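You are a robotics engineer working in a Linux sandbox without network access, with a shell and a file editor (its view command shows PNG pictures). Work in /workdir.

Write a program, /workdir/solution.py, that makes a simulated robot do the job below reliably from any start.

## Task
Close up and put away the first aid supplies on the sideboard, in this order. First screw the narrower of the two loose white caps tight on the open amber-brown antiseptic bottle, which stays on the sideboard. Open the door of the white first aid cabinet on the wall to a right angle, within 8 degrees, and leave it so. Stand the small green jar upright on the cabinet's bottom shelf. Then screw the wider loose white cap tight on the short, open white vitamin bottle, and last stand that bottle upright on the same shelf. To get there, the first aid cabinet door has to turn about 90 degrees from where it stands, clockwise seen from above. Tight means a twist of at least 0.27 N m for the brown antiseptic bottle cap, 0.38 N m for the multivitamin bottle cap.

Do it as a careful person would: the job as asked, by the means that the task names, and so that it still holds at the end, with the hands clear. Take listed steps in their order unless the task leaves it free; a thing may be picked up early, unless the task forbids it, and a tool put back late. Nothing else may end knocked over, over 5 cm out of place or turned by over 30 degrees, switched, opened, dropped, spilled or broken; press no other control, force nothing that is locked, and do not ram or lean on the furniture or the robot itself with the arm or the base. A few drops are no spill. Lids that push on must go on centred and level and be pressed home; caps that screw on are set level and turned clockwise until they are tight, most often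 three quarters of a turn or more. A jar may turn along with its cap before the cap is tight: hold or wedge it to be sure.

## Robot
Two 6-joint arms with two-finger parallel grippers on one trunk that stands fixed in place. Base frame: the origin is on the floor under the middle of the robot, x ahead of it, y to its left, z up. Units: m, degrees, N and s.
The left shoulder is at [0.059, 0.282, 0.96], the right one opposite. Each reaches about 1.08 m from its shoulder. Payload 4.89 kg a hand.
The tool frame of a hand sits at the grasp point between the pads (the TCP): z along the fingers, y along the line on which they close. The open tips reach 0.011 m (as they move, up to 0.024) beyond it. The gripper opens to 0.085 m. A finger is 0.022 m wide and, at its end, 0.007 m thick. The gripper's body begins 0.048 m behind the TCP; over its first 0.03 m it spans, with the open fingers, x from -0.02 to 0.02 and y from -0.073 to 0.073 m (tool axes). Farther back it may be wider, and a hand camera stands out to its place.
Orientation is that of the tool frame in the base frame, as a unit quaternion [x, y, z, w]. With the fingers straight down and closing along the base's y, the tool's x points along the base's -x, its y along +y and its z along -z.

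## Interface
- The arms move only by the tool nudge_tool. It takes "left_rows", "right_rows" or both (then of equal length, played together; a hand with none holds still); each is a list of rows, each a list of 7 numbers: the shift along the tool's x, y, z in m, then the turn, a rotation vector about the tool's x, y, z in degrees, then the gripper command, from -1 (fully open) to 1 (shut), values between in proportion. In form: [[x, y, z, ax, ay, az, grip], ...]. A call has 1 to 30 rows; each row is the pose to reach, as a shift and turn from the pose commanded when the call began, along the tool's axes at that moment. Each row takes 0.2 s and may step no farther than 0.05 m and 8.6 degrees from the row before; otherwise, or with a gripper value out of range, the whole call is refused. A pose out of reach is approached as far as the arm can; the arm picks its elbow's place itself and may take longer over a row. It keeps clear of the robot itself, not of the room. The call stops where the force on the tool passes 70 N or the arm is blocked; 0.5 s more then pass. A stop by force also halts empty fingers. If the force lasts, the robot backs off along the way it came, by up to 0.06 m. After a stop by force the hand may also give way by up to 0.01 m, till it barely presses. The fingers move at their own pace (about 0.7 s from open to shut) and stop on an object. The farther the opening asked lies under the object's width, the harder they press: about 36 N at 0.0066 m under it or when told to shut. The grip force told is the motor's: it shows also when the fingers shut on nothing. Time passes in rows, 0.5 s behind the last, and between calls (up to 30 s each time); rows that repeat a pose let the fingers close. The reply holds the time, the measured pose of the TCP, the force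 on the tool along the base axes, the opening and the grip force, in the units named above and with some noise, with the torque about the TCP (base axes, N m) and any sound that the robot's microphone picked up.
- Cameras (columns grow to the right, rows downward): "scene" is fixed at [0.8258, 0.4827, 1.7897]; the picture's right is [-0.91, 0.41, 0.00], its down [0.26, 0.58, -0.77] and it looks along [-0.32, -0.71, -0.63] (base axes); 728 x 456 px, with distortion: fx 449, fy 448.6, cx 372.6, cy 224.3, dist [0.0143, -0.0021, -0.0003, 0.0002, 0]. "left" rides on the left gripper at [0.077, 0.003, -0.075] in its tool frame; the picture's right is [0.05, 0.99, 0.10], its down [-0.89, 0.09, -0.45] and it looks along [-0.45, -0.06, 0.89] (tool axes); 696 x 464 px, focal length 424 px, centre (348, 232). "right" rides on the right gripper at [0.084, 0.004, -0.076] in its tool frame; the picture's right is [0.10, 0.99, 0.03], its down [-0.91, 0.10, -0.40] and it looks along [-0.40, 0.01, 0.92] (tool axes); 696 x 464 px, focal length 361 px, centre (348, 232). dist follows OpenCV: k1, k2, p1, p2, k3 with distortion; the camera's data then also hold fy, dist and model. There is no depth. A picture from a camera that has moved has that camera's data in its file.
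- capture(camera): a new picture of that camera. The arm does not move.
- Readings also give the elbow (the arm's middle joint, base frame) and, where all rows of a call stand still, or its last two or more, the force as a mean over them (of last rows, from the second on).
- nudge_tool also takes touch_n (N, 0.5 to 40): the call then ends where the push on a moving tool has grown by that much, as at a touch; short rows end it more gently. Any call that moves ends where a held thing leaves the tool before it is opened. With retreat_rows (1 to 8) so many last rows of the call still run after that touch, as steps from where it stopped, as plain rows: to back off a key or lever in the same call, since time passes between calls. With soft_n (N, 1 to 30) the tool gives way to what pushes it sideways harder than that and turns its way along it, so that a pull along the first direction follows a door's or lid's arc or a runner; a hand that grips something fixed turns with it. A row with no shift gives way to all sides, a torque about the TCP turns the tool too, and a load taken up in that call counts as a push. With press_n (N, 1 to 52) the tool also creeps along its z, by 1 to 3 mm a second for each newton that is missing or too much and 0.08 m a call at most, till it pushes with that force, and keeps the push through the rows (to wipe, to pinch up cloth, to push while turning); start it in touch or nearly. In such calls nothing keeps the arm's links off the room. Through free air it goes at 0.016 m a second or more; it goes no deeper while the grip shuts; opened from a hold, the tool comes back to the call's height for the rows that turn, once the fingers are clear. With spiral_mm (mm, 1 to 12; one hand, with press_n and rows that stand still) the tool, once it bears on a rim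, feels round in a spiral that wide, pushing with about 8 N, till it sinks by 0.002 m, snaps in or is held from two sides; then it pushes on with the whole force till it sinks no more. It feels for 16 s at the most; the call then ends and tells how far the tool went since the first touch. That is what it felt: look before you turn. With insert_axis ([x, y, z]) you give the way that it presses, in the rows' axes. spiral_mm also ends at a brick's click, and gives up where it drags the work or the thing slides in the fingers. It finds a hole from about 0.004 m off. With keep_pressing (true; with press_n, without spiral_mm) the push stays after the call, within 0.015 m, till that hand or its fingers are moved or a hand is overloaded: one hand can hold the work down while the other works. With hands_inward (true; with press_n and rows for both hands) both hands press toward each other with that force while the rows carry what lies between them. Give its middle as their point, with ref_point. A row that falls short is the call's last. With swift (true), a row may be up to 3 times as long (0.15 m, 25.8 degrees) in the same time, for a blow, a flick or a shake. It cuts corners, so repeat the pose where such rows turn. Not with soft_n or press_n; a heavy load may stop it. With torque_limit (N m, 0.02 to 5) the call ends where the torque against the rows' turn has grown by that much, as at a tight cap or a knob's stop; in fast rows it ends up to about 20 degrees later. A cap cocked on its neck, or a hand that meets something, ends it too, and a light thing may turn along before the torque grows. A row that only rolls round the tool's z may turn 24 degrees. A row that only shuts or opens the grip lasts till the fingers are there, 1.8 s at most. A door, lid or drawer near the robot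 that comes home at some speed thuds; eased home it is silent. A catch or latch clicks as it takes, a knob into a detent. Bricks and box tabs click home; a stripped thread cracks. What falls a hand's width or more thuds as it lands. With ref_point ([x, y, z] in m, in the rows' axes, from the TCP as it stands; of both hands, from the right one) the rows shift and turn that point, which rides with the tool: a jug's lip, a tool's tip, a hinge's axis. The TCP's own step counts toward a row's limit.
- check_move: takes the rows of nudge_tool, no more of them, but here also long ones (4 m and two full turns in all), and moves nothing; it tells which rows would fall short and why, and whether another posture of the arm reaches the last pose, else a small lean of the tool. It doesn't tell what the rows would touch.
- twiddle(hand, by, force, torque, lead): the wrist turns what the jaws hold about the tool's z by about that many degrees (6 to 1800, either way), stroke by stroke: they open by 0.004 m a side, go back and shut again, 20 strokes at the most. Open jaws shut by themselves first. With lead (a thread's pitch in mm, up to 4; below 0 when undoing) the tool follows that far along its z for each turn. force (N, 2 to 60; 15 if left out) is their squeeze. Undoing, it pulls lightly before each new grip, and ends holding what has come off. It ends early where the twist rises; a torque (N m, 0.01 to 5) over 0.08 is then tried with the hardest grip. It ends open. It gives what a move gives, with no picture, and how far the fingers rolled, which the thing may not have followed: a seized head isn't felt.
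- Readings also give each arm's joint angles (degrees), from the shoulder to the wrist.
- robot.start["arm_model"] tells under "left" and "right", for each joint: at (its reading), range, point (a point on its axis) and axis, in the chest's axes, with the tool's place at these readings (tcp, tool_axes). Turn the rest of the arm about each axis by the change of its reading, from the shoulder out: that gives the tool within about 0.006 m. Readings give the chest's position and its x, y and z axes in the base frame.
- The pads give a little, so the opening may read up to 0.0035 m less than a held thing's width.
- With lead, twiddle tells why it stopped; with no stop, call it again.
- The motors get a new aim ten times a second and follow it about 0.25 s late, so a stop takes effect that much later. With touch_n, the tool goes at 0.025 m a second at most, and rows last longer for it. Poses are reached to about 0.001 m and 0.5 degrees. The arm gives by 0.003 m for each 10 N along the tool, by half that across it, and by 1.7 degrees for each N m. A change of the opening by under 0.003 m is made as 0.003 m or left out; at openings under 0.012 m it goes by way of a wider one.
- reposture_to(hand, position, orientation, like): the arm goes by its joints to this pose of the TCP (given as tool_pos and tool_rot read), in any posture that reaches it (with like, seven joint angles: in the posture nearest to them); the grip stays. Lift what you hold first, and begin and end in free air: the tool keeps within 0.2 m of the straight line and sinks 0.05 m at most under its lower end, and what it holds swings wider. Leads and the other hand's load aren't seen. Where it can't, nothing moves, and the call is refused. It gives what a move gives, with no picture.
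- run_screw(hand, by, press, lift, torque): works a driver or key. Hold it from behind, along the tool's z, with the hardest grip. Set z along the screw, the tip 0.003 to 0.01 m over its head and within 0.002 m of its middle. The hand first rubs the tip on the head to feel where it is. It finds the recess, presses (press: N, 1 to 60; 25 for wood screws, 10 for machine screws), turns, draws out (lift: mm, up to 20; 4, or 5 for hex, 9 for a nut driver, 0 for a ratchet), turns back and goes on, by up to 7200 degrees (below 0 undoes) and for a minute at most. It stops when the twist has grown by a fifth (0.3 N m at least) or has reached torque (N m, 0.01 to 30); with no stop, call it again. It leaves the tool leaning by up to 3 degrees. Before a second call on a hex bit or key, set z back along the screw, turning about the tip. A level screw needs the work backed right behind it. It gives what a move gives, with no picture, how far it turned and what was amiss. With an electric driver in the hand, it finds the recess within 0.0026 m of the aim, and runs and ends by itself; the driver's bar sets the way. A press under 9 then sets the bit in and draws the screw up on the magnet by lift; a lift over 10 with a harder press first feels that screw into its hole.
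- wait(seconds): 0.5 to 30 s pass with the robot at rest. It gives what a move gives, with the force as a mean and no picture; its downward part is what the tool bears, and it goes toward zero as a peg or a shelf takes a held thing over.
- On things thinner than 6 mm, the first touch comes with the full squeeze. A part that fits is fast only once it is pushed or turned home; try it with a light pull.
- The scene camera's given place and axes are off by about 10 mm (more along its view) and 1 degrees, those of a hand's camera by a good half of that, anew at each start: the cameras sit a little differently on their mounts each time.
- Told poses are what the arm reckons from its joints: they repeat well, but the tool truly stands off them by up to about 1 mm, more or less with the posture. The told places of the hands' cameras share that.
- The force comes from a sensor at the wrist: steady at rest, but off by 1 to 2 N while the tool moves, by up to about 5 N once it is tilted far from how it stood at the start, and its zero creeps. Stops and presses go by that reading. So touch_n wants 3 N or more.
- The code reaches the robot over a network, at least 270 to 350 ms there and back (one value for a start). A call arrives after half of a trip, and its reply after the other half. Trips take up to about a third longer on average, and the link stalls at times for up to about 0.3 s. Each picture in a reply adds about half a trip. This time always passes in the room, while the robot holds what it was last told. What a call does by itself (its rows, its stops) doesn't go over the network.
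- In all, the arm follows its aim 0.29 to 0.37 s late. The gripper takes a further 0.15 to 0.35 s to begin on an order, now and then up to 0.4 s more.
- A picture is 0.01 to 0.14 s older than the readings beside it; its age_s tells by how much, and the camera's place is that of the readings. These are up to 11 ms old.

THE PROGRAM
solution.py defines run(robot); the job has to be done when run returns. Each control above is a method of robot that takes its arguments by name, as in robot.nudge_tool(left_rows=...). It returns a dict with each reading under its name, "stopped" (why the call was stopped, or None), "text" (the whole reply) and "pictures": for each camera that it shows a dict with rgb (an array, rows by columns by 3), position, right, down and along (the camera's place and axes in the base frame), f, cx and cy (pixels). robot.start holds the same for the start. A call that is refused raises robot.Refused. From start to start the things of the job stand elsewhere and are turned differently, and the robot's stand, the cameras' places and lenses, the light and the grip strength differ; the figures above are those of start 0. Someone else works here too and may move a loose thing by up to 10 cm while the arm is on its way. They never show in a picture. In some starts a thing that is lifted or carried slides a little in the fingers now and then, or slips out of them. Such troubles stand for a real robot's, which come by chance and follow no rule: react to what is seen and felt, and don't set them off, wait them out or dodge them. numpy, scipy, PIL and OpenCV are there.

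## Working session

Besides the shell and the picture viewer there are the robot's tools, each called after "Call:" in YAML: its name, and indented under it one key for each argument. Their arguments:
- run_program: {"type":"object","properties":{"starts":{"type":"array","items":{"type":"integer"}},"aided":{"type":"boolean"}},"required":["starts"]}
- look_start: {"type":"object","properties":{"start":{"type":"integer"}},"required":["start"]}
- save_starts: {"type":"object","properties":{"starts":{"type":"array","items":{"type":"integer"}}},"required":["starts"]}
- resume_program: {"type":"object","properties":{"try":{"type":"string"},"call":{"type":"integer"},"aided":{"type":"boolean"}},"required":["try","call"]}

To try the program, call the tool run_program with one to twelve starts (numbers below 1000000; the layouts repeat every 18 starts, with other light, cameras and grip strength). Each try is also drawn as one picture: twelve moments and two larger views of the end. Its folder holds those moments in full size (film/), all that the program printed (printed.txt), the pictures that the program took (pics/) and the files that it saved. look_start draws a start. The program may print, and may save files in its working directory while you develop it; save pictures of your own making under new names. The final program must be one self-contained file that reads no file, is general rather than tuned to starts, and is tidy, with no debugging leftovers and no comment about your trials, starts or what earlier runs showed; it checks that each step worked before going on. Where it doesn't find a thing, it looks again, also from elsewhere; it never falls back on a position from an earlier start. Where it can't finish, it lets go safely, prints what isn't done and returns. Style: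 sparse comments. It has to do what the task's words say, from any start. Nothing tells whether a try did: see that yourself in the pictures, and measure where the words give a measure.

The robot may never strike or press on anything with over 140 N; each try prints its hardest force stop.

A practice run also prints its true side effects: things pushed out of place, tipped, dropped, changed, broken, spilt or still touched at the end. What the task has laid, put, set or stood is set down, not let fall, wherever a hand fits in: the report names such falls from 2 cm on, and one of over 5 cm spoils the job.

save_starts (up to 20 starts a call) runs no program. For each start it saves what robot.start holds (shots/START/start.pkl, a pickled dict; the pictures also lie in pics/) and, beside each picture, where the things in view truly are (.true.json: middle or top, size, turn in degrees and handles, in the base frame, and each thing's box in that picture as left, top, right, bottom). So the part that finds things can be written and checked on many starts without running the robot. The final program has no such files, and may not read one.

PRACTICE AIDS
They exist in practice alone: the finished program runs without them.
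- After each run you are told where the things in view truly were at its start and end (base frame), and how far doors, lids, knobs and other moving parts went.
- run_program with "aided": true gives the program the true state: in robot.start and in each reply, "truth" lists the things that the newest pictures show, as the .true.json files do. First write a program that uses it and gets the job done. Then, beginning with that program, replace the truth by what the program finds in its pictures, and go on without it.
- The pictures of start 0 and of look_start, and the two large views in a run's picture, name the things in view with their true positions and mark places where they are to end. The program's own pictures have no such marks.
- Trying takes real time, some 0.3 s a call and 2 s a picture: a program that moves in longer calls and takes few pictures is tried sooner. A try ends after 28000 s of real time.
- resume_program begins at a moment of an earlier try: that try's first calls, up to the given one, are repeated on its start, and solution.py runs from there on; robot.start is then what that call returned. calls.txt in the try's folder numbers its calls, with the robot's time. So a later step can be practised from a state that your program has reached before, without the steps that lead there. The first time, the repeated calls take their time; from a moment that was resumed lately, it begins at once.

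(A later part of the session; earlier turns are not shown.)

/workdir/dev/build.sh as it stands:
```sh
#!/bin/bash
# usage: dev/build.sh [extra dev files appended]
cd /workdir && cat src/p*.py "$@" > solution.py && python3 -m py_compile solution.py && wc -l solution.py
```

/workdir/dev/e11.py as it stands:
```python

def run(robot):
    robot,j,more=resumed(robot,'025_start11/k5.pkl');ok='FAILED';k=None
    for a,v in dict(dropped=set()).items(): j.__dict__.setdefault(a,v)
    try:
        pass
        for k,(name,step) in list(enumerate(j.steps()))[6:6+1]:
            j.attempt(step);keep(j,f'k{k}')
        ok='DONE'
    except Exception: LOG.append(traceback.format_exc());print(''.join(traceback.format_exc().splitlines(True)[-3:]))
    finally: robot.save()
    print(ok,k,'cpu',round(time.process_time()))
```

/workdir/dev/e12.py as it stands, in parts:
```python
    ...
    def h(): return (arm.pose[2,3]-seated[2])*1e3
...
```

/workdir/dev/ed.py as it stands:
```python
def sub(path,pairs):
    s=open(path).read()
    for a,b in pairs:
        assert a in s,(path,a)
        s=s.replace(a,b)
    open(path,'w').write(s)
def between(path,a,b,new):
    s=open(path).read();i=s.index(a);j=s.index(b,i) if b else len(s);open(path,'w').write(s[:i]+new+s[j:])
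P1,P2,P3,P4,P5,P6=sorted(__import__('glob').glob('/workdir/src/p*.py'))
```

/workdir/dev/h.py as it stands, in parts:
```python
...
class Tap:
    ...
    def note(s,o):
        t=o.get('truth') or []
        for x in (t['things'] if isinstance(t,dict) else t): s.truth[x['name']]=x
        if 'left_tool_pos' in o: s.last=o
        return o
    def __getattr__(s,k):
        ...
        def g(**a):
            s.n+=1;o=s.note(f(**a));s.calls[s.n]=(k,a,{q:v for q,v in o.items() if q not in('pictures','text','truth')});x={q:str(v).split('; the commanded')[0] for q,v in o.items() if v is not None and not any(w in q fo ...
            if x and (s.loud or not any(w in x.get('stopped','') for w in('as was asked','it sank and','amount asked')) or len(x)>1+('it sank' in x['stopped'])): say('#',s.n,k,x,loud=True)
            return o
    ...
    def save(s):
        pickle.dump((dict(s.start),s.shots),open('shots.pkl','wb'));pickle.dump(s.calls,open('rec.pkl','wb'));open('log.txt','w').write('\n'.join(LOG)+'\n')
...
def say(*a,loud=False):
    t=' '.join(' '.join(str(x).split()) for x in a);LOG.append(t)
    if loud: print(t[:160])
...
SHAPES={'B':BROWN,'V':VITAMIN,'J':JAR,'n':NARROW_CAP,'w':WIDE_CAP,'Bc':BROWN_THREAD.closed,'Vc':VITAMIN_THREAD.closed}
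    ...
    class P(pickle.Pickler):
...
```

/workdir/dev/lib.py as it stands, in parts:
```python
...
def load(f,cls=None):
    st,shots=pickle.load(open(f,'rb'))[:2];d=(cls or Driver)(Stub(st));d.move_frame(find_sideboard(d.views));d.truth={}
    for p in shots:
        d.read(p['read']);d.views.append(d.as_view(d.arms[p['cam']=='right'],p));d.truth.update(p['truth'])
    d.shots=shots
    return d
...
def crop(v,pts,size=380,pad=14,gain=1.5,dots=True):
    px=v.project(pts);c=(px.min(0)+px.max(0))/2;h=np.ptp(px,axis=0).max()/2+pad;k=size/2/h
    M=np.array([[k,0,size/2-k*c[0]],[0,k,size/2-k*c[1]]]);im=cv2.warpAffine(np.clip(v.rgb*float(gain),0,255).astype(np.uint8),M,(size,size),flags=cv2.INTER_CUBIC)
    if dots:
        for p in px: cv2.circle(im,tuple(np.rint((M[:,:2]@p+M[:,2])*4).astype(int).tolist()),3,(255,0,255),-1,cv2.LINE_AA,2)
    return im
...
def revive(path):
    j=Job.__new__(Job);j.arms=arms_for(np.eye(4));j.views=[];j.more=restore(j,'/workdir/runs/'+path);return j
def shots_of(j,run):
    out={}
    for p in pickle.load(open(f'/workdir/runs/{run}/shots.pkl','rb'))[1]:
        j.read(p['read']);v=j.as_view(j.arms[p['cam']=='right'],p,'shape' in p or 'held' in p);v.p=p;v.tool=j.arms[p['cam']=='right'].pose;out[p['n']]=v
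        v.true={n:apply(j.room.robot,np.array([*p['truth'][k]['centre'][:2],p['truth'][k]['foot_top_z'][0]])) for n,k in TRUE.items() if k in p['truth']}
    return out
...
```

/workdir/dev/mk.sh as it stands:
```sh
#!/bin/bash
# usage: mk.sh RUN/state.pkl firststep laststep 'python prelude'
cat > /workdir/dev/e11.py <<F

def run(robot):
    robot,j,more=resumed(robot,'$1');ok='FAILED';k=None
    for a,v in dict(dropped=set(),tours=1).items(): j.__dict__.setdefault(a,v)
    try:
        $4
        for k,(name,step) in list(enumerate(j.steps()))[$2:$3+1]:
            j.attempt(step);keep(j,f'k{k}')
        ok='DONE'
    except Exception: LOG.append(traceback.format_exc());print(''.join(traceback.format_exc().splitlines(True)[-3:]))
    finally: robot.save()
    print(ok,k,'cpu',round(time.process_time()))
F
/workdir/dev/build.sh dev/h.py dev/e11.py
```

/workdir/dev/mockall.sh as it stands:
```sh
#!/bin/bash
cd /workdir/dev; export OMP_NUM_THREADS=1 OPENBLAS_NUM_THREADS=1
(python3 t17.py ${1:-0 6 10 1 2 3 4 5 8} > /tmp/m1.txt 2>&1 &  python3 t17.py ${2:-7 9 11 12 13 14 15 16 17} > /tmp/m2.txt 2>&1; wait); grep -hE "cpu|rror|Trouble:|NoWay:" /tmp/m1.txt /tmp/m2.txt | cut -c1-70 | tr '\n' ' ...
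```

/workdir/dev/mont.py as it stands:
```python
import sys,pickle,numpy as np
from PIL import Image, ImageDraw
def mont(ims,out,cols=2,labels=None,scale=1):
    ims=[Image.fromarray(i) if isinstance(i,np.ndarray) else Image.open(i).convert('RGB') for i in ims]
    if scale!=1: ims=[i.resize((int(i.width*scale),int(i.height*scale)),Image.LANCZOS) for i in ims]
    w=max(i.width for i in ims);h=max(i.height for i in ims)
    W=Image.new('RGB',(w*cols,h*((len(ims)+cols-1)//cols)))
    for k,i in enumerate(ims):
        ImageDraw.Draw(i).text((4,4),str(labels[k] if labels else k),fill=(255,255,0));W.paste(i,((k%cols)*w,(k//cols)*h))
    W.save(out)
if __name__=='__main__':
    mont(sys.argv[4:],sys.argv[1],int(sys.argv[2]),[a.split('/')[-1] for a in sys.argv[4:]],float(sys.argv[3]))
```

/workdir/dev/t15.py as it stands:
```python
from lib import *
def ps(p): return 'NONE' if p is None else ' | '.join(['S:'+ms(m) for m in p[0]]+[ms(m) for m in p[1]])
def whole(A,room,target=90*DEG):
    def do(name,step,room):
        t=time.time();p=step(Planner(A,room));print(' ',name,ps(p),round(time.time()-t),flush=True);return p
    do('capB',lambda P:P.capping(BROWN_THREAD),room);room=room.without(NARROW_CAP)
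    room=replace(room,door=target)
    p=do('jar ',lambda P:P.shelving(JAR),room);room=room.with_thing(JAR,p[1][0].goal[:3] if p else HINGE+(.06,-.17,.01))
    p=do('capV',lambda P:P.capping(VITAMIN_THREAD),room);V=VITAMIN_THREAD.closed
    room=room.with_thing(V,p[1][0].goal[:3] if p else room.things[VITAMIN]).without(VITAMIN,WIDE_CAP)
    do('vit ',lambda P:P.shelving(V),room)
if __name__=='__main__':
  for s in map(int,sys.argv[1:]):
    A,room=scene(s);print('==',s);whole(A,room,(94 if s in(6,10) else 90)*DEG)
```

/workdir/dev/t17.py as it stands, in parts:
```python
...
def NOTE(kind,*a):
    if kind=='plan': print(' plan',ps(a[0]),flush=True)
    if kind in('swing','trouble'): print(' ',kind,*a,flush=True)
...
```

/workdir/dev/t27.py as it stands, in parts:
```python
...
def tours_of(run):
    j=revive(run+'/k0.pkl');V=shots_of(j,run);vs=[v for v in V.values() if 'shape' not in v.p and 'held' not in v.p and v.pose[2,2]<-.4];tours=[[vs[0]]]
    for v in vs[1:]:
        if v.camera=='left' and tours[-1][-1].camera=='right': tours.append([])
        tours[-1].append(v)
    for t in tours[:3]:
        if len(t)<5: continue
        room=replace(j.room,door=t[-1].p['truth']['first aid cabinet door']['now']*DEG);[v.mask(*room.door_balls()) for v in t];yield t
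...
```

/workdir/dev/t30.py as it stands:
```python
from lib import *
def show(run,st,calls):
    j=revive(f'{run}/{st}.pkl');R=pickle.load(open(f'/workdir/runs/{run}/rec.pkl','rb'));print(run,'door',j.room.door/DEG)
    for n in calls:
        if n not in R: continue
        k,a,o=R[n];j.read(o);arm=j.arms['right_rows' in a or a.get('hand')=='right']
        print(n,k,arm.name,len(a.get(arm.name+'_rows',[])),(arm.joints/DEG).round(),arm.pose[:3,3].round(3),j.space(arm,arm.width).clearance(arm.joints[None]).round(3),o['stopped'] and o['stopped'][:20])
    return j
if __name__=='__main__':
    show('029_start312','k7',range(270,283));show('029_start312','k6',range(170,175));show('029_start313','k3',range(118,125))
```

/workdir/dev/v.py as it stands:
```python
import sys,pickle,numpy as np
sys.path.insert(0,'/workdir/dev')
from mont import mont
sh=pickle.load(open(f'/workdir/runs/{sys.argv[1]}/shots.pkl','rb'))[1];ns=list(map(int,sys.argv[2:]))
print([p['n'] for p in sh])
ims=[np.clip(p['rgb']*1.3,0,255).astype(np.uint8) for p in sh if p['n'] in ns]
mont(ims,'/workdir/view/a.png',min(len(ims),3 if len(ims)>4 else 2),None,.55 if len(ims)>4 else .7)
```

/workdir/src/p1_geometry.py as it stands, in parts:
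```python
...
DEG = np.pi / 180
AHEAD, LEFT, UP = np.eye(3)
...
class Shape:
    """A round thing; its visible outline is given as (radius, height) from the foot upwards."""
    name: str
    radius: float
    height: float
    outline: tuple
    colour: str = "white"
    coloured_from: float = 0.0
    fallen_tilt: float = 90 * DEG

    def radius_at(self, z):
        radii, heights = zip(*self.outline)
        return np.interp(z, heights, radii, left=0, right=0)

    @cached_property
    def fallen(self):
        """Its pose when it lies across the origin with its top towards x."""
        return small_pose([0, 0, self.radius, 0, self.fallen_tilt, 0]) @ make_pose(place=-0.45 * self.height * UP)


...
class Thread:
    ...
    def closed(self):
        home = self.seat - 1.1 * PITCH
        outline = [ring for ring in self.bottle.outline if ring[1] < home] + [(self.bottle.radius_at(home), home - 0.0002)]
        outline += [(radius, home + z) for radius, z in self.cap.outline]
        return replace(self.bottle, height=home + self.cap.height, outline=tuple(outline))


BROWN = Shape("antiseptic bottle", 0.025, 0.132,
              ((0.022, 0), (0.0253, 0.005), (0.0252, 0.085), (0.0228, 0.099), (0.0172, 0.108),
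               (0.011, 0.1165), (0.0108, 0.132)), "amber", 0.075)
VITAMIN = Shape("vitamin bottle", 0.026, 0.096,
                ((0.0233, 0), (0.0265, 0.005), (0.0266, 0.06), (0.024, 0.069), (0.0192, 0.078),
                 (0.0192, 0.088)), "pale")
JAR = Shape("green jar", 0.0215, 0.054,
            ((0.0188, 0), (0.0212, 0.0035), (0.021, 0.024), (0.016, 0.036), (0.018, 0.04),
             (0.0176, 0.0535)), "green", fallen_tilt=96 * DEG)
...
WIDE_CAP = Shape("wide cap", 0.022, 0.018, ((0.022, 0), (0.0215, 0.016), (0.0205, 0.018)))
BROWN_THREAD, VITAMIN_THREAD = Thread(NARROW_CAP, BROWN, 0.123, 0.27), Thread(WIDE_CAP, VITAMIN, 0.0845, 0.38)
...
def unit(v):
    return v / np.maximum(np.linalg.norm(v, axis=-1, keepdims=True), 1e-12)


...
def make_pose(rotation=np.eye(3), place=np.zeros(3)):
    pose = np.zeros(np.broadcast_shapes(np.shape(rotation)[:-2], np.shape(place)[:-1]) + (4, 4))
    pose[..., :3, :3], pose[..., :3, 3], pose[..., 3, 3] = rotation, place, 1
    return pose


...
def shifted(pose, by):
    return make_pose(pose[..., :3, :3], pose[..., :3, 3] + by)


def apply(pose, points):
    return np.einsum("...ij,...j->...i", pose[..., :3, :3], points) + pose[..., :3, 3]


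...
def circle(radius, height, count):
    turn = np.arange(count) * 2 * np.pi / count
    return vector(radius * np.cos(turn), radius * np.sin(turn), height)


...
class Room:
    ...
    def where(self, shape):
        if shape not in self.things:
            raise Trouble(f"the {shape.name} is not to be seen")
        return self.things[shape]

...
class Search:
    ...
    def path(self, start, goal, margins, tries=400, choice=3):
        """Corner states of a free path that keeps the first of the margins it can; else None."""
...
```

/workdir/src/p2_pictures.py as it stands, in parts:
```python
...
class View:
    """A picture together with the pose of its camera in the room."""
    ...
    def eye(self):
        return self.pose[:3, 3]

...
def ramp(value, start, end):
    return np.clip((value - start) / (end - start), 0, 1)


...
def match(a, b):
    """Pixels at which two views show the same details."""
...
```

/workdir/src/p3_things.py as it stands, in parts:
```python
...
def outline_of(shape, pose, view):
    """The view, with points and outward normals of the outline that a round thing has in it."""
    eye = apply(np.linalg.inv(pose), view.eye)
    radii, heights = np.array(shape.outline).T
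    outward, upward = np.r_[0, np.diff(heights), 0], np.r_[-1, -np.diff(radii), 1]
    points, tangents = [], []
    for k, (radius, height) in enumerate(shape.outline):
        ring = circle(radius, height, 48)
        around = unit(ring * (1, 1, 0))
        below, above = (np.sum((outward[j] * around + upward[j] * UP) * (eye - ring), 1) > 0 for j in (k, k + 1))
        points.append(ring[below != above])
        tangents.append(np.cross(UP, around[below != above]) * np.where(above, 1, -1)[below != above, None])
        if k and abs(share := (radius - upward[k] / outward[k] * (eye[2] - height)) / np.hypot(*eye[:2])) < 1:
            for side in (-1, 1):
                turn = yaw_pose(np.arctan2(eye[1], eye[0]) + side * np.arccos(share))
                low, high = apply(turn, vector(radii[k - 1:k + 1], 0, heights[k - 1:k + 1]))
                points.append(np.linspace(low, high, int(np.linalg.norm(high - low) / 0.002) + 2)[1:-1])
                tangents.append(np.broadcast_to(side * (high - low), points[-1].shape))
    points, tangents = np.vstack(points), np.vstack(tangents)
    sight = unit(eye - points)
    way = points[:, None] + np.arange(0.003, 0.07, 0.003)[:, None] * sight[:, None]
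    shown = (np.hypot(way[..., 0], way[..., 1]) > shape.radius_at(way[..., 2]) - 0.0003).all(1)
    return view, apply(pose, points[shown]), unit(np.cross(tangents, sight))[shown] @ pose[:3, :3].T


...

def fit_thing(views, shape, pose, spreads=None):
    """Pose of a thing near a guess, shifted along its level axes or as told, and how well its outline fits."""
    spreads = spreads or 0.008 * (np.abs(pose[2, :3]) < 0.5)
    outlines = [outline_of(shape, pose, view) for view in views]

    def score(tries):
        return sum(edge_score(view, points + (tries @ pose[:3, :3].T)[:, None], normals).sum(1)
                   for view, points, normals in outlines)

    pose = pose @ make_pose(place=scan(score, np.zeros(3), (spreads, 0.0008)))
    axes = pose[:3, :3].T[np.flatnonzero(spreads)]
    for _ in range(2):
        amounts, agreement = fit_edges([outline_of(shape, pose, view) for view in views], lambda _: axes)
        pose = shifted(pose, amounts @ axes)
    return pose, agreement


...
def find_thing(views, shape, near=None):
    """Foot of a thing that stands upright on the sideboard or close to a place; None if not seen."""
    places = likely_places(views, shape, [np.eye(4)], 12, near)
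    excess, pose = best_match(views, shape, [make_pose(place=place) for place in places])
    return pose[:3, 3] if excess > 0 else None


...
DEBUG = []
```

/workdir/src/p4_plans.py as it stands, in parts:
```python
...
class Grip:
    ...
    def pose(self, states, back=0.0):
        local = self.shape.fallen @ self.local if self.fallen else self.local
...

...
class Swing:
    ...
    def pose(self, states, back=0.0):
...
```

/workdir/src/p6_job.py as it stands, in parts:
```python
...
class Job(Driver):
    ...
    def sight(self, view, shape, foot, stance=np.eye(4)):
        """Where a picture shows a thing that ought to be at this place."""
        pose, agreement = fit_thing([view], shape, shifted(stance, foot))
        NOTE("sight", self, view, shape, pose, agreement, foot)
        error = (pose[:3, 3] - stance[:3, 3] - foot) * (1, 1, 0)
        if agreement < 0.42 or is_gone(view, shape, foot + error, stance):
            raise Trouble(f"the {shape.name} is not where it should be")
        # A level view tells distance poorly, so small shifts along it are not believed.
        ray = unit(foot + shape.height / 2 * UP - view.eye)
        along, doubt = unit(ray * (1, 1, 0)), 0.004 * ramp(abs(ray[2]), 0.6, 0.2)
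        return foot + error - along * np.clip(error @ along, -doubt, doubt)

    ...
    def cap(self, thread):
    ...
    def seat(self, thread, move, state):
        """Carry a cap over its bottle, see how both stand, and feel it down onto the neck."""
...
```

View /workdir/view/a.png

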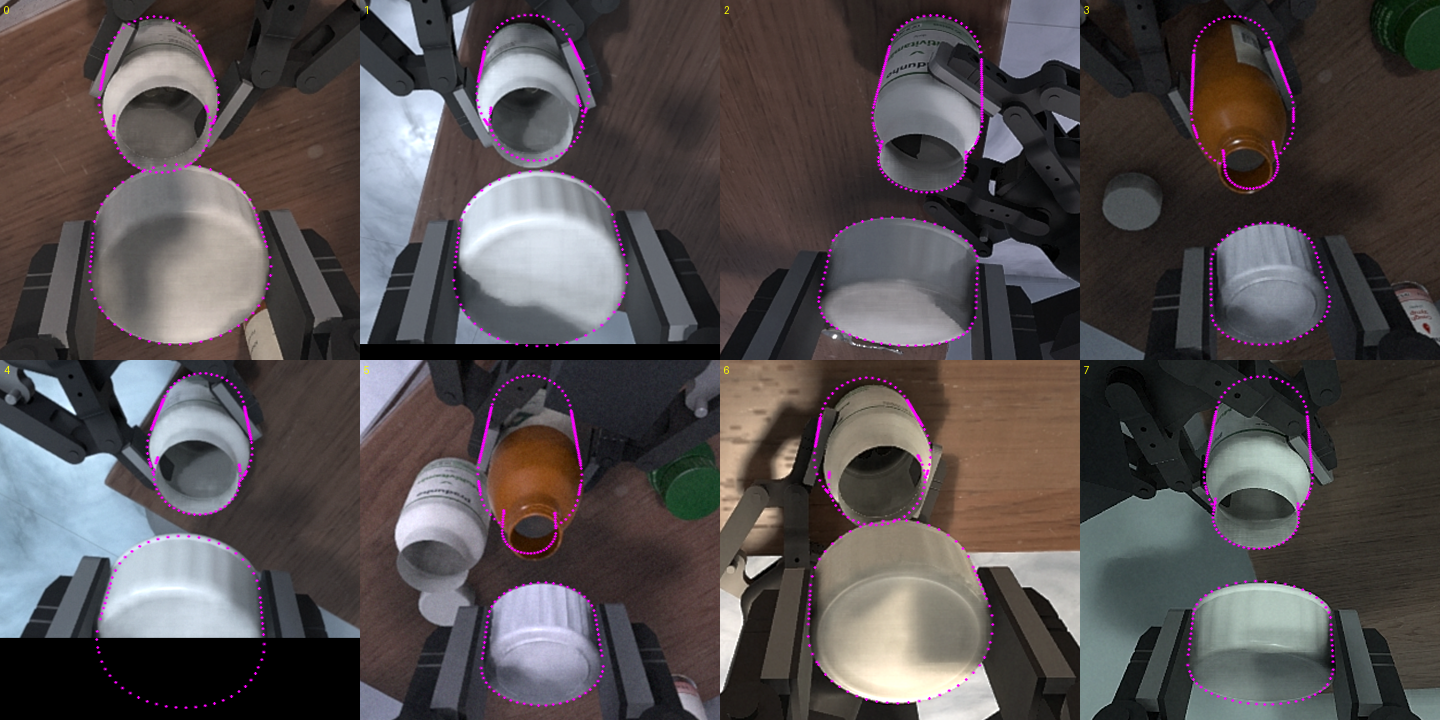

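```bash
cd /workdir/dev && sed -n 175,190p ../src/p2_pictures.py && cat > t42.py <<'E'
import lib
from lib import *
D=pickle.load(open('/tmp/seat.pkl','rb'))
def mk(d):
    v=View.__new__(View);v.__dict__.update(d);return v
base=outline_of
def variant(low,mouth,rr=1,dz=0):
    def f(shape,pose,view):
        v,p,n=base(shape,pose,view);r,h=shape.outline[-1];k=p[:,2]>low*h
        p,n=p[k],n[k]
        if mouth:
            ring=circle(r*rr,h+dz,48);t=np.cross(UP,unit(ring*(1,1,0)));P=apply(pose,ring);N=unit(np.cross(t,unit(view.eye-P)))
            far=cdist(P,p).min(1)>1e-5 if mouth==1 and len(p) else np.ones(48,bool)
            p,n=np.vstack([p,P[far]]),np.vstack([n,N[far]])
        return v,p,n
    return f
for vit in (True,False):
  print('vit',vit,'none',np.sort([np.linalg.norm(d[5]-d[4])*1e3 for d in D if d[2]==vit and d[5] is not None]).round(1)[[5,10,15,-3,-2,-1]])
  for args in [(-1,0),(-1,1),(.62,0),(.62,1),(.62,2),(.8,1),(.8,2),(2,2)]:
    lib.outline_of=variant(*args);E=[];A=[];B=[]
    for run,n,isv,v,foot,truth,hb,held,co in D:
        if isv!=vit or truth is None: continue
        v=mk(v);pose,a=fit_thing([v],VITAMIN if vit else BROWN,make_pose(place=foot));e=(pose[:3,3]-truth)*1e3;E.append(np.linalg.norm(e));A.append(a);B.append(e@unit((foot-v.eye)*(1,1,0)))
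    print(args,np.sort(E).round(1)[[5,10,15,-3,-2,-1]],'agr',np.sort(A).round(2)[[0,1,10]],'bias',np.median(B).round(1))
E
python3 t42.py
```

```text
    slopes = np.vstack([np.sum(motions(points) * normals[:, None], -1) for _, points, normals in outlines])
    slopes = np.column_stack([slopes, np.ones(len(slopes))])
    noise = np.hypot(0.6 * pixel, 0.0003)
    clear = ramp(np.nan_to_num(strength), 0.03, 0.12)
    amounts = np.zeros(slopes.shape[1])
    for scale in (3, 2, 1, 1, 1):
        weight = clear / (noise ** 2 + ((offset - slopes @ amounts) / scale) ** 2)
        normal = slopes.T * weight @ slopes + np.eye(len(amounts)) / 0.001 ** 2
        amounts = np.linalg.solve(normal, slopes.T * weight @ offset)
    agrees = clear * (np.abs(offset - slopes @ amounts) < 2 * noise)
    return amounts[:-1], agrees.sum() / (np.isfinite(strength).sum() + 10)


# ---------------------------------------------------------------- sideboard and cabinet

def find_sideboard(views):
vit True none [1.3 2.2 3.4 5.2 5.7 7.1]
(-1, 0) [0.1 1.5 2.3 4.  5.1 5.5] agr [0.51 0.52 0.58] bias -0.2
(-1, 1) [0.2 1.4 2.  2.2 3.5 4.5] agr [0.5  0.51 0.61] bias -0.1
(0.62, 0) [1.8 2.2 4.2 5.  5.8 7.2] agr [0.43 0.45 0.59] bias -1.7
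(0.62, 1) [0.4 1.2 2.  2.2 2.3 5. ] agr [0.46 0.47 0.64] bias -0.1
(0.62, 2) [0.4 1.5 2.  2.3 2.8 5. ] agr [0.45 0.46 0.62] bias -0.1
(0.8, 1) [0.5 1.3 2.2 2.9 5.  6.7] agr [0.43 0.43 0.56] bias -0.1
(0.8, 2) [0.8 1.7 2.2 5.  5.4 7.5] agr [0.4  0.43 0.57] bias -0.1
(2, 2) [0.7 1.8 2.1 2.4 5.1 7.5] agr [0.38 0.47 0.6 ] bias -0.1
vit False none [1.1 1.6 2.5 2.7 2.8 3.4]
(-1, 0) [0.2 0.3 0.7 2.1 2.4 2.4] agr [0.35 0.4  0.58] bias -0.1
(-1, 1) [0.4 0.5 1.2 1.9 2.4 2.4] agr [0.41 0.41 0.57] bias -0.4
(0.62, 0) [0.5 0.9 1.6 1.9 2.3 2.5] agr [0.43 0.44 0.62] bias -0.2
(0.62, 1) [0.5 0.8 1.5 1.9 2.  2.4] agr [0.47 0.47 0.65] bias -0.5
(0.62, 2) [0.5 0.7 1.5 1.8 2.3 2.5] agr [0.5  0.51 0.69] bias -0.4
(0.8, 1) [0.5 0.8 1.5 1.9 2.2 2.3] agr [0.54 0.55 0.67] bias -0.5
(0.8, 2) [0.5 0.7 1.6 1.9 2.2 2.5] agr [0.51 0.59 0.75] bias -0.4
(2, 2) [0.6 0.9 1.6 1.9 2.5 2.6] agr [0.59 0.59 0.72] bias -0.6
```

```bash
cd /workdir/dev && python3 - <<'E'
from ed import *
sub(P1,[('''    fallen_tilt: float = 90 * DEG
''','''    fallen_tilt: float = 90 * DEG
    mouth_shows: bool = False
'''),('''(0.0192, 0.088)), "pale")''','''(0.0192, 0.088)), "pale", mouth_shows=True)'''),
('height=home + self.cap.height, outline=tuple(outline))','height=home + self.cap.height, outline=tuple(outline), mouth_shows=False)')])
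sub(P3,[('''for j in (k, k + 1))
''','''for j in (k, k + 1))
        if shape.mouth_shows and eye[2] > height == heights[-1]:
            below = ~above
''')])
E
cat t27.py; ls t*.py | tr '\n' ' '
```

```text
from lib import *
from multiprocessing import Pool
def tours_of(run):
    j=revive(run+'/k0.pkl');V=shots_of(j,run);vs=[v for v in V.values() if 'shape' not in v.p and 'held' not in v.p and v.pose[2,2]<-.4];tours=[[vs[0]]]
    for v in vs[1:]:
        if v.camera=='left' and tours[-1][-1].camera=='right': tours.append([])
        tours[-1].append(v)
    for t in tours[:3]:
        if len(t)<5: continue
        room=replace(j.room,door=t[-1].p['truth']['first aid cabinet door']['now']*DEG);[v.mask(*room.door_balls()) for v in t];yield t
def one(run):
    out=[]
    for t in tours_of(run):
        T=t[-1].true;sh=VITAMIN
        if T[WIDE_CAP.name][2]>.05: sh=VITAMIN_THREAD.closed
        if T[sh.name][2]>.01: continue
        r=[]
        for lo,hi in((-.3,.4),(-.7,0),(-1.2,-.5)):
            for v in t:
                light,red,blue=cv2.split(cv2.GaussianBlur(v.tones,(0,0),.8)-v.wood);v.colours['white']=ramp(1.7*blue-3.8*red,.45,.75)*ramp(light,lo,hi)*(1-v.colours['green'])
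            feet=grid(np.arange(-TABLE_DEPTH,-sh.radius+.004,.006),np.arange(0,.85,.006),[0]);f,e=colour_score(t,sh,feet);s=f**2*e*(f>.35);k=0
            while k<30 and s.max()>.02:
                p=feet[s.argmax()]
                if np.linalg.norm(p-T[sh.name])<.01: break
                s[np.linalg.norm(feet-p,axis=1)<.016]=0;k+=1
            r.append(k)
        out.append((run,*r))
    return out
if __name__=='__main__':
    runs=[r for r in sorted(os.listdir('/workdir/runs')) if r[:3] in sys.argv[1:]]
    X=sum(Pool(2).map(one,runs),[]);print(len(X),[x for x in X if max(x[1:])>1])
t1.py t10.py t11.py t12.py t13.py t14.py t15.py t16.py t17.py t18.py t19.py t2.py t20.py t21.py t22.py t23.py t24.py t25.py t26.py t27.py t28.py t29.py t3.py t30.py t31.py t32.py t33.py t34.py t35.py t36.py t37.py t38.py t39.py t4.py t40.py t41.py t42.py t5.py t6.py t7.py t8.py t9.py 
```

```bash
cd /workdir/dev && cat > t43.py <<'E'
from t27 import *
import lib
def one(run):
    out=[]
    for t in tours_of(run):
        T=t[-1].true
        if T[WIDE_CAP.name][2]>.05 or T[VITAMIN.name][2]>.01: continue
        r=[]
        for sh in (replace(VITAMIN,mouth_shows=False),VITAMIN):
            lib.DEBUG.clear();f=find_thing(t,sh);Q=[(a*ramp(f_,.25,.6)*ramp(e,.1,.4),np.linalg.norm(p-T[sh.name])) for a,f_,e,p in lib.DEBUG]
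            r+=[round(float(max([q for q,d in Q if d<.005]+[0])),2),round(float(max([q for q,d in Q if d>.01]+[0])),2),None if f is None else round(float(np.linalg.norm(f-T[sh.name]))*1e3,1)]
        out.append((run[9:],*r))
    return out
if __name__=='__main__':
    runs=[r for r in sorted(os.listdir('/workdir/runs')) if r[:3] in sys.argv[1:] and os.path.exists(f'/workdir/runs/{r}/shots.pkl') and os.path.exists(f'/workdir/runs/{r}/k0.pkl')]
    for x in sum(Pool(2).map(one,runs),[]): print(*x,end=' | ')
E
OMP_NUM_THREADS=1 OPENBLAS_NUM_THREADS=1 python3 t43.py 029; ./mockall.sh "6 6" "10 10"; grep -h plan /tmp/m1.txt /tmp/m2.txt | cut -c1-150
```

```text
306 0.88 0.51 0.4 0.89 0.46 0.5 | 307 0.93 0.37 1.5 0.92 0.35 1.5 | 308 0.87 0.35 0.4 0.88 0.33 0.4 | 309 0.88 0.35 1.5 0.88 0.34 1.5 | 310 0.86 0.35 0.4 0.86 0.36 0.5 | 311 0.91 0.33 0.7 0.91 0.32 0.7 | 312 0.89 0.38 0.6 0.91 0.32 0.6 | 312 0.88 0.52 0.6 0.89 0.52 0.4 | 313 0.85 0.41 1.8 0.86 0.37 1.8 | 313 0.76 0.33 1.6 0.75 0.3 1.7 | 313 0.79 0.41 1.6 0.77 0.37 1.7 | 314 0.68 0.51 1.3 0.69 0.46 1.1 | 316 0.91 0.34 1.3 0.87 0.35 1.3 | 317 0.96 0.32 0.8 0.95 0.33 0.8 | 6 cpu 117 sim 566 157;6 cpu 114 sim 569 155;10 cpu 129 sim 634 170;10 cpu 130 sim 609 165; plan S:l(-1, 1) p28- y0>-10 [-0.26  0.07] d0.19 n3 z0.01 | r(-1, 1) p3+ y20>20 [-0.26  0.07] d0.00 n0 z0.00 | l(1, 1) p80- y10>-10 [-0.26  0.07] d0.1
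 plan l(-1, 1) p28- y-10>0 [-0.12  0.19] d0.19 n3 z0.01
 plan S:l(1, 1) p48- y90>50 [-0.21  0.1 ] d0.27 n3 z0.01 | l(-1, 1) p37- y10>6 [-0.09  0.16] d0.13 n3 z0.36
 plan l(1, 1) p37- y70>6 [-0.09  0.16] d0.13 n3 z0.36
 plan l(-1, 1) p15+ y-10>-30 [-0.38  0.07] d0.14 n2 z0.01 | r(1, 1) p70- y70>90 [-0.38  0.07] d0.11 n3 z0.15 | r(1, 1) p90- y20>-80 [-0.38  0.07] d0.0
 plan l(1, 1) p28- y-30>6 [-0.09  0.25] d0.34 n3 z0.36
 plan S:l(-1, 1) p28- y0>-10 [-0.28  0.07] d0.21 n5 z0.01 | r(1, 1) p28- y20>20 [-0.28  0.07] d0.00 n0 z0.00 | l(1, 1) p80- y10>-10 [-0.28  0.07] d0.1
 plan l(-1, 1) p28- y-10>0 [-0.12  0.19] d0.20 n3 z0.01
 plan S:l(1, 1) p48- y100>70 [-0.21  0.19] d0.18 n2 z0.01 | l(1, 1) p37- y70>6 [-0.09  0.16] d0.12 n3 z0.36
 plan l(1, 1) p37- y70>6 [-0.09  0.16] d0.12 n3 z0.36
 plan l(-1, 1) p15+ y-10>-30 [-0.38  0.07] d0.14 n2 z0.01 | r(1, 1) p70- y70>90 [-0.38  0.07] d0.11 n3 z0.15 | r(1, 1) p90- y20>-80 [-0.38  0.07] d0.0
 plan l(-1, 1) p28- y-20>6 [-0.09  0.25] d0.34 n3 z0.36
 plan S:l(1, 1) p28- y0>-20 [-0.31  0.1 ] d0.26 n5 z0.04 | r(-1, 1) p3+ y-20>-20 [-0.31  0.1 ] d0.00 n0 z0.00 | l(1, 1) p80- y60>40 [-0.31  0.1 ] d0.1
 plan l(1, 1) p28- y-20>0 [-0.15  0.31] d0.26 n5 z0.10
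 plan S:l(-1, 1) p48- y50>10 [-0.23  0.13] d0.28 n5 z0.10 | l(1, 1) p37- y70>0 [-0.09  0.15] d0.14 n3 z0.36
 plan l(1, 1) p37- y70>0 [-0.09  0.15] d0.14 n3 z0.36
 plan r(-1, 1) p8+ y10>40 [-0.38  0.04] d0.21 n4 z0.03 | l(-1, 1) p70- y40>0 [-0.38  0.04] d0.15 n3 z0.15 | l(1, 1) p90- y-70>-200 [-0.38  0.04] d0.00
 plan l(1, 1) p24- y-30>18 [-0.09  0.25] d0.36 n3 z0.36
 plan S:l(1, 1) p35- y0>-30 [-0.28  0.1 ] d0.25 n6 z0.04 | r(-1, 1) p3+ y10>10 [-0.28  0.1 ] d0.00 n0 z0.00 | l(1, 1) p80- y-60>-60 [-0.28  0.1 ] d0.1
 plan l(-1, 1) p30+ y-30>0 [-0.15  0.31] d0.25 n5 z0.01
 plan S:l(1, 1) p80- y80>40 [-0.21  0.22] d0.21 n5 z0.01 | l(1, 1) p37- y80>0 [-0.09  0.15] d0.13 n3 z0.36
 plan l(1, 1) p37- y80>0 [-0.09  0.15] d0.13 n3 z0.36
 plan r(-1, 1) p8+ y10>20 [-0.38  0.04] d0.21 n4 z0.04 | l(-1, 1) p70- y40>-10 [-0.38  0.04] d0.15 n4 z0.15 | l(1, 1) p90- y80>-50 [-0.38  0.04] d0.00
 plan l(1, 1) p24- y-30>18 [-0.09  0.25] d0.36 n3 z0.36
```

```bash
cd /workdir && sed -i "s|^def ms(m): return f\"{gs(m.grip)} y|def lean(m): return '' if m.change is None else ' lean%d'%max(np.arccos((m.grip.arm.forward(np.linspace(a,b,30))@np.linalg.inv(m.grip.local))[:,2,2].clip(-1,1)).max()/DEG for a,b in zip(m.change,m.change[1:]))\ndef ms(m): return f\"{gs(m.grip)}{lean(m)} y|" dev/h.py && sed -i "s|    if kind=='plan': print(' plan',ps(a\[0\]),flush=True)|    if kind=='plan': print(' plan',a[0] and ''.join(map(lean,a[0][1])),ps(a[0]),flush=True)|" dev/t17.py; grep -n -B12 -A8 "TROUBLE # 95" runs/030_start324/log.txt | sed 's/err .*//' | cut -c1-210; python3 dev/v.py 030_start324 95 | tail -c 10
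```

```text
14-sight #52 antiseptic bottle agr 0.70 wood 0.83 off [ 1. -0.1 0. ] 
15-sight #52 narrow cap agr 0.75 wood 0.83 off [-0.8 0.2 0.3] 
16-touch [ 0.1 -0. 0.8]
17-sight #58 narrow cap agr 0.86 wood 0.03 off [-2.1 -0.9 0. ] 
18-tight 450 0.1192 0.86
19-kept k1 call 80 t 285
20-plan r(-1, 1) p28- y-10>0 [-0.17 0.35] d0.13
21-sight #87 antiseptic bottle agr 0.71 wood 0.00 off [ 0.8 -1.8 0. ] 
22-held # 89 0.0468
23-held # 91 0.0464
24-lower [ 0. -0.6 6.7]
25-sight #95 antiseptic bottle agr 0.32 wood 0.10 off [8.5 1.4 0. ] 
26:TROUBLE # 95 the antiseptic bottle is not where it should be
27-kept t95 call 95 t 330
28-things [('gree', [-300, 406, 0], np.float64(nan)), ('anti', [-155, 350, 0], np.float64(nan)), ('vita', [-358, 114, 0], np.float64(nan)), ('wide', [-336, 192, 0], np.float64(nan))]
29-fallen []
30-kept k2 call 120 t 411
31-plan r(1, 1) p37- y100>0 [-0.09 0.31] d0.23
32-kept k3 call 120 t 411
33-swing right (-1, -1) False [[0.0, -49.0], [91.0, 56.0]]
34-angle 93.2 [-0.75 -0.05 0.5 ]
225, 227]
```

View /workdir/view/a.png

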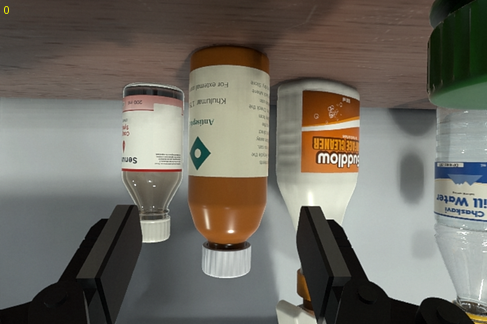

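```bash
cd /workdir && cat > dev/t44.py <<'E'
import re,glob,numpy as np
n=0
for f in sorted(glob.glob('/workdir/runs/0*/log.txt')):
    last=None;name=None
    for l in open(f):
        if l.startswith('sight'): name=l.split()[2]
        m=re.match(r'held # (\d+) \[([^\]]*)\] (\S+) (\S+)',l)
        if m:
            n+=1;v=np.array(m[2].split(),float)
            if m[3]!='None' and (float(m[3])>4 or np.linalg.norm(v)>5.5): print(f.split('/')[3][1:].replace('start',''),m[1],name[:4],v,m[3],end=' | ')
        m=re.match(r'lower \[([^\]]*)\]',l)
        if m and abs(float(m[1].split()[2]))>2.5: print(f.split('/')[3][1:].replace('start',''),name[:4],'LOW',m[1].split()[2],end=' | ')
print(n)
E
python3 dev/t44.py
```

```text
24_15 104 gree [  0.1   1.5 -10.7] 6 | 24_15 gree LOW 9.4 | 25_11 110 gree [-41.   72.8 -79.2] 96 | 25_6 159 gree [ 5.2 -0.5 -8.1] 17 | 25_6 gree LOW 4.4 | 25_6 242 vita [-8.3 -0.1  1.5] 3 | 25_6 vita LOW -5. | 27_11 32 gree [27.6 -0.4 28.1] 95 | 27_11 gree LOW 7.4 | 28_11 10 gree [  8.   15.1 -70.1] 0 | 29_307 85 gree [-3.7 -0.9 -9.1] 0 | 29_307 gree LOW 10.1 | 29_307 115 gree [-0.7  1.1 -4.4] 5 | 29_307 gree LOW 3.7 | 29_311 gree LOW 3.5 | 29_312 278 vita [ 8.2  9.5 -3.8] 13 | 29_316 162 gree [-0.7 -0.1 -1.8] 6 | 30_324 anti LOW 6.7 | 30_334 gree LOW 3. | 30_334 gree LOW 3.8 | 30_348 vita LOW -5.9 | 358
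```

```bash
cd /workdir && sed -n '/kept k5/,$p' runs/030_start348/log.txt | sed 's/err .*//;s/np.float64(nan)//g' | cut -c1-200
```

```text
kept k5 call 124 t 480
plan S:r(1, 1) p37- y10>20 [-0.21 0.13] d0.24 | l(1, 1) p37- y80>6 [-0.09 0.17] d0.12
sight #126 green jar agr 0.67 wood 0.00 off [4.2 1.2 0. ] 
held # 128 0.042
held # 131 0.042
lower [ 0.4 -0.2 0.6]
sight #135 green jar agr 0.65 wood 0.00 off [4. 1.5 0. ] 
sight #141 green jar agr 0.63 wood 0.00 off [0.7 0.4 0. ] 
held # 143 0.0416
held # 144 0.0357
TROUBLE # 150 the green jar has slipped
kept t150 call 150 t 579
angle 91.0 [-0.76 -0.06 0.5 ]
things [('gree', [-208, 131, 0], ), ('anti', [-112, 192, 0], ), ('vita', [-376, 215, 0], ), ('wide', [-295, 143, 0], )]
fallen []
plan NONE
TROUBLE # 179 no free way was found
kept t179 call 179 t 726
angle 91.0 [-0.76 -0.06 0.5 ]
things [('gree', [-208, 131, 0], ), ('anti', [-112, 192, 0], ), ('vita', [-377, 215, 0], ), ('wide', [-295, 143, 0], )]
fallen []
plan l(1, 1) p37- y80>6 [-0.09 0.17] d0.12
sight #214 green jar agr 0.73 wood 0.00 off [1.2 1.9 0. ] 
held # 216 0.0427
held # 226 0.0416
lower [0.1 0.4 2.1]
sight #232 green jar agr 0.49 wood 0.00 off [9.3 1.3 0. ] 
kept k6 call 232 t 1033
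plan l(-1, 1) p8+ y-10>-40 [-0.38 0.04] d0.17 | r(1, 1) p70+ y70>90 [-0.38 0.04] d0.13 | r(1, 1) p90- y20>-100 [-0.38 0.04] d0.00
TROUBLE # 243 the left arm does not take the posture planned
kept t243 call 243 t 1073
angle 91.0 [-0.76 -0.05 0.5 ]
things [('anti', [-112, 192, 0], ), ('vita', [-376, 215, 0], ), ('wide', [-295, 143, 0], ), ('gree', [-94, 168, 331], )]
fallen []
plan l(-1, 1) p15+ y-10>-30 [-0.38 0.07] d0.14 | r(1, 1) p70- y70>90 [-0.38 0.07] d0.11 | r(1, 1) p90- y20>-80 [-0.38 0.07] d0.00
sight #281 vitamin bottle agr 0.87 wood 0.00 off [-0.7 0.8 0. ] 
held # 283 0.0473
held # 285 0.0473
lower [-0.1 -0.1 0.2]
sight #291 wide cap agr 0.87 wood 0.02 off [1. 1.5 0. ] 
held # 293 0.0427
held # 295 0.0427
sight #296 vitamin bottle agr 0.77 wood 0.83 off [ 1.4 -0.2 0. ] 
sight #296 wide cap agr 0.76 wood 0.83 off [-0.2 0.1 -0.4] 
touch [ 0.2 -0.8 11.3]
spiral [-0.8 1.3 0. ]
sight #303 wide cap agr 0.63 wood 0.00 off [ 0.1 -0.1 0. ] 
tight 270 0.082 1.1
kept k7 call 321 t 1391
plan l(1, 1) p28- y-30>6 [-0.09 0.26] d0.34
sight #327 vitamin bottle agr 0.45 wood 0.00 off [ 4.1 -3.2 0. ] 
held # 329 0.0473
held # 337 0.0469
lower [-0.2 1.2 -5.9]
sight #344 vitamin bottle agr 0.37 wood 0.00 off [-6.6 -4.8 0. ] 
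TROUBLE # 344 the vitamin bottle is not where it should be
kept t344 call 344 t 1494
angle 91.0 [-0.76 -0.05 0.5 ]
things [('anti', [-112, 192, 0], ), ('gree', [-94, 168, 331], ), ('vita', [-90, 259, 331], )]
fallen []
sight #382 vitamin bottle agr 0.66 wood 0.03 off [-3.4 -2.1 0. ] 
kept k8 call 382 t 1666
angle 91.0 [-0.76 -0.06 0.5 ]
kept k9 call 384 t 1672
```

```bash
cd /workdir/dev && python3 - <<'E'
from t30 import *
j=show('030_start348','k6',range(227,244));S=shots_of(j,'030_start348');ims=[]
for n,sh in ((232,JAR),(327,VITAMIN_THREAD.closed),(344,VITAMIN_THREAD.closed),(382,VITAMIN_THREAD.closed)):
    v=S[n];pose,a=fit_thing([v],sh,make_pose(place=v.p['foot']));ims.append(crop(v,outline_of(sh,pose,v)[1],340))
mont(ims,'/workdir/view/a.png',4)
E
```

```text
030_start348 door 91.00000000000004
227 nudge_tool left 30 [-156.  -81.   54.  -51.   41. -121.] [-0.145  0.163  0.384] [0.019] None
228 nudge_tool left 30 [-160.  -78.   46.  -61.   43. -127.] [-0.1    0.167  0.384] [-0.002] None
229 nudge_tool left 23 [-160.  -81.   50.  -60.   43. -127.] [-0.1    0.168  0.362] [-0.002] stopped in row 19 (l
230 nudge_tool left 1 [-160.  -81.   50.  -60.   43. -127.] [-0.1    0.168  0.362] [0.006] None
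231 nudge_tool left 8 [-154.  -78.   52.  -50.   41. -120.] [-0.156  0.162  0.404] [0.035] None
233 nudge_tool left 9 [-139.  -71.   61.  -20.   13.  -84.] [-0.253  0.221  0.606] [0.05] None
234 reposture_to left 0 [-125.  -66.   70.   11.  -12.  -46.] [-0.332  0.243  0.776] [0.06] None
235 nudge_tool left 15 [-86. -51.  79.  64. -36. -17.] [-0.541  0.205  0.942] [0.035] None
236 reposture_to left 0 [-48. -35.  78. 103. -33. -26.] [-0.679  0.198  0.942] [0.057] None
237 nudge_tool left 9 [-16. -28.  79. 113. -16. -24.] [-0.748  0.168  0.898] [0.049] None
238 reposture_to left 0 [ 17. -26.  81. 102.  16.  -9.] [-0.848  0.127  0.79 ] [0.038] None
239 nudge_tool left 9 [ 30. -21.  88.  92.  12.  -2.] [-0.913  0.107  0.702] [0.058] None
```

View /workdir/view/a.png

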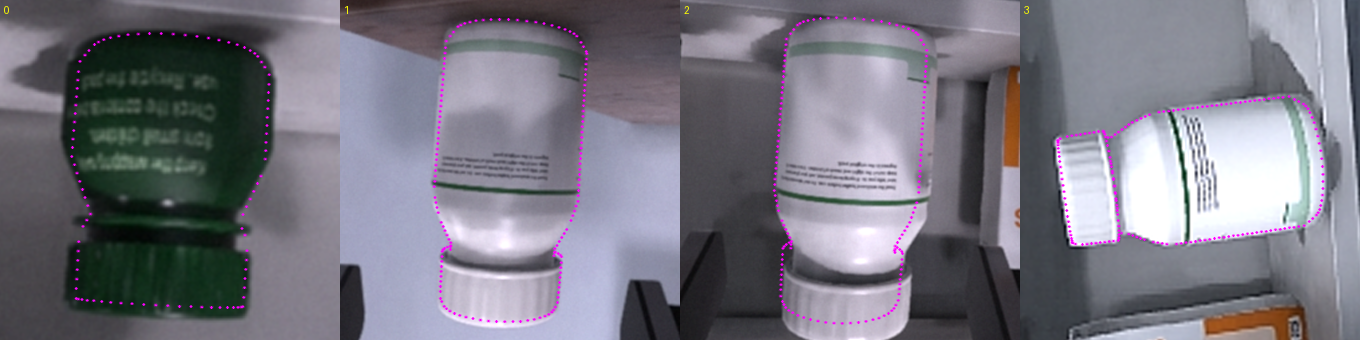

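```bash
cd /workdir/dev && sed -n 238,244p ../runs/030_start348/calls.txt; cat > t45.py <<'E'
from lib import *
from multiprocessing import Pool
def one(run):
    j=revive(run+'/k0.pkl');out=[]
    for n,v in shots_of(j,run).items():
        p=v.p
        if 'shape' not in p or 'cap' in p['shape'] or p['shape'] not in v.true: continue
        sh=[s for s in SHAPES.values() if s.name==p['shape'] and abs(s.height-p['closed'])<1e-4][0];foot=p['foot'];T=v.true[p['shape']]
        if np.linalg.norm(T-foot)>.015: continue
        ray=unit(foot+sh.height/2*UP-v.eye);al=unit(ray*(1,1,0));r=[abs(ray[2]),(foot-T)@al*1e3]
        for sp in (None,(.008,.008,.0032)):
            pose,a=fit_thing([v],sh,make_pose(place=foot),sp);e=pose[:3,3]-T;r+=[a,e@al*1e3,e@np.cross(UP,al)*1e3]
        out.append(r)
    return out
if __name__=='__main__':
    runs=[r for r in sorted(os.listdir('/workdir/runs')) if r[:3] in sys.argv[1:] and os.path.exists(f'/workdir/runs/{r}/shots.pkl') and os.path.exists(f'/workdir/runs/{r}/k0.pkl')]
    X=np.array(sum(Pool(2).map(one,runs),[]));np.save('/tmp/x45.npy',X)
    for lo,hi in ((0,.15),(.15,.3),(.3,.5),(.5,.7),(.7,1)):
        Y=X[(X[:,0]>=lo)&(X[:,0]<hi)];f=lambda c:f'{np.sqrt((c**2).mean()):.1f}/{abs(c).max():.1f}'
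        if len(Y): print(lo,len(Y),'prior',f(Y[:,1]),'fixed',np.sort(Y[:,2])[[0,len(Y)//2]].round(2),f(Y[:,3]),f(Y[:,4]),'free',np.sort(Y[:,5])[[0,len(Y)//2]].round(2),f(Y[:,6]),f(Y[:,7]),'bias',Y[:,6].mean().round(1))
E
OMP_NUM_THREADS=1 OPENBLAS_NUM_THREADS=1 python3 t45.py 024 025 029
```

```text
238 1070.1 s reposture_to
239 1072.9 s nudge_tool
240 1080.4 s nudge_tool
241 1084.6 s nudge_tool
242 1089.1 s nudge_tool
243 1093.1 s nudge_tool
244 1093.5 s capture
0 70 prior 1.8/10.1 fixed [0.44 0.69] 2.5/6.6 0.7/2.6 free [0.56 0.72] 2.2/5.2 0.7/2.6 bias 0.5
0.15 22 prior 1.5/4.6 fixed [0.51 0.6 ] 2.0/5.5 1.2/2.8 free [0.57 0.65] 4.4/7.1 1.3/2.9 bias 3.3
0.3 17 prior 1.4/3.5 fixed [0.62 0.7 ] 1.6/3.3 0.7/1.9 free [0.64 0.71] 2.4/4.5 0.7/1.9 bias 1.5
0.5 43 prior 0.9/2.3 fixed [0.63 0.79] 2.0/4.9 0.9/2.7 free [0.7  0.84] 1.1/3.0 0.9/2.8 bias -0.1
0.7 50 prior 1.3/2.9 fixed [0.38 0.75] 2.5/8.1 1.9/6.6 free [0.38 0.75] 2.4/7.9 1.9/6.6 bias 0.7
```

```bash
cd /workdir && python3 - <<'E'
import sys;sys.path.insert(0,'dev')
from ed import *
sub('dev/h.py',[("            s.n+=1;o=s.note(f(**a));s.calls","""            try: o=s.note(f(**a))
            except s.Refused as e: say('# after',s.n,'REFUSED',k,np.round(a.get('like',0)),str(e)[:300],loud=True);raise
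            s.n+=1;s.calls""")])
sub(P3,[('''def fit_thing(views, shape, pose, spreads=None):
    """Pose of a thing near a guess, shifted along its level axes or as told, and how well its outline fits."""
    spreads = spreads or 0.008 * (np.abs(pose[2, :3]) < 0.5)
''','''def fit_thing(views, shape, pose, spreads=None, rise=0.0):
    """Pose of a thing near a guess, shifted along its level axes or as told, and how well its outline fits."""
    spreads = spreads or np.where(np.abs(pose[2, :3]) < 0.5, 0.008, rise)
''')])
sub(P6,[('''        pose, agreement = fit_thing([view], shape, shifted(stance, foot))
''','''        ray = unit(foot + shape.height / 2 * UP - view.eye)
        pose, agreement = fit_thing([view], shape, shifted(stance, foot), rise=0.0032 * (abs(ray[2]) < 0.3))
'''),('''not believed.
        ray = unit(foot + shape.height / 2 * UP - view.eye)
''','''not believed.
''')])
E
dev/mk.sh 030_start348/t243.pkl 20 20 'j.park(j.arms[0])'
```

```text
2145 solution.py
```

Call:
resume_program:
  try: "030_start348"
  call: 239
  aided: true

```text
start 348: the program ran to its end; ended at 1087 s after 2 calls; force stops 0; side effects: none; picture: runs/040_start348/film.png
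truly, at the start (base frame, m): brown antiseptic bottle middle [0.718, 0.515, 0.873], turned -124.0 degrees; first aid cabinet door middle [0.661, 0.541, 1.357], turned to 0.0 degrees (shut 0.0, open 105.0); green balm jar middle [0.482, 0.54, 0.832], turned 129.0 degrees; multivitamin bottle middle [0.5, 0.364, 0.855], turned 74.0 degrees
truly, at the end (base frame, m): brown antiseptic bottle middle [0.719, 0.515, 0.873], turned -126.0 degrees; first aid cabinet door middle [0.405, 0.556, 1.357], turned to 91.1 degrees (shut 0.0, open 105.0); green balm jar middle [0.746, 0.505, 1.164], turned 88.0 degrees; bottom first aid cabinet shelf top [0.717, 0.588, 1.139], turned -50.0 degrees; multivitamin bottle middle [0.5, 0.364, 0.855], turned 74.0 degrees
truly, parts that move: first aid cabinet door turns from 0 (shut) to 105 (open) degrees: 0 at the start, 0 to 91.1 on the way, 91.1 at the end; kitchen scale tare button slides from 0 (shut) to 2 (open) mm: -0 at the start, -0 to -0 on the way, -0 at the end; surface cleaner bottle trigger turns from 0 (shut) to 20 (open) degrees: -0 at the start, -0 to -0 on the way, -0 at the end; light switch rocker turns from -7 (shut) to 7 (open) degrees: 7 at the start, 7 to 7 on the way, 7 at the end
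DONE None cpu 4
```

```bash
cd /workdir && dev/mk.sh 030_start348/t243.pkl 20 20 'a=j.arms[0];g=[g for g in grips_of(VITAMIN,a) if g.posture==(-1,1)][0];q=g.joints(np.append(j.room.where(VITAMIN),-10*DEG),STANDOFF);print((free_rows(j.space(a,g.opening),q)[:9]/DEG).round());j.travel(a,q,g.opening)'
```

```text
2145 solution.py
```

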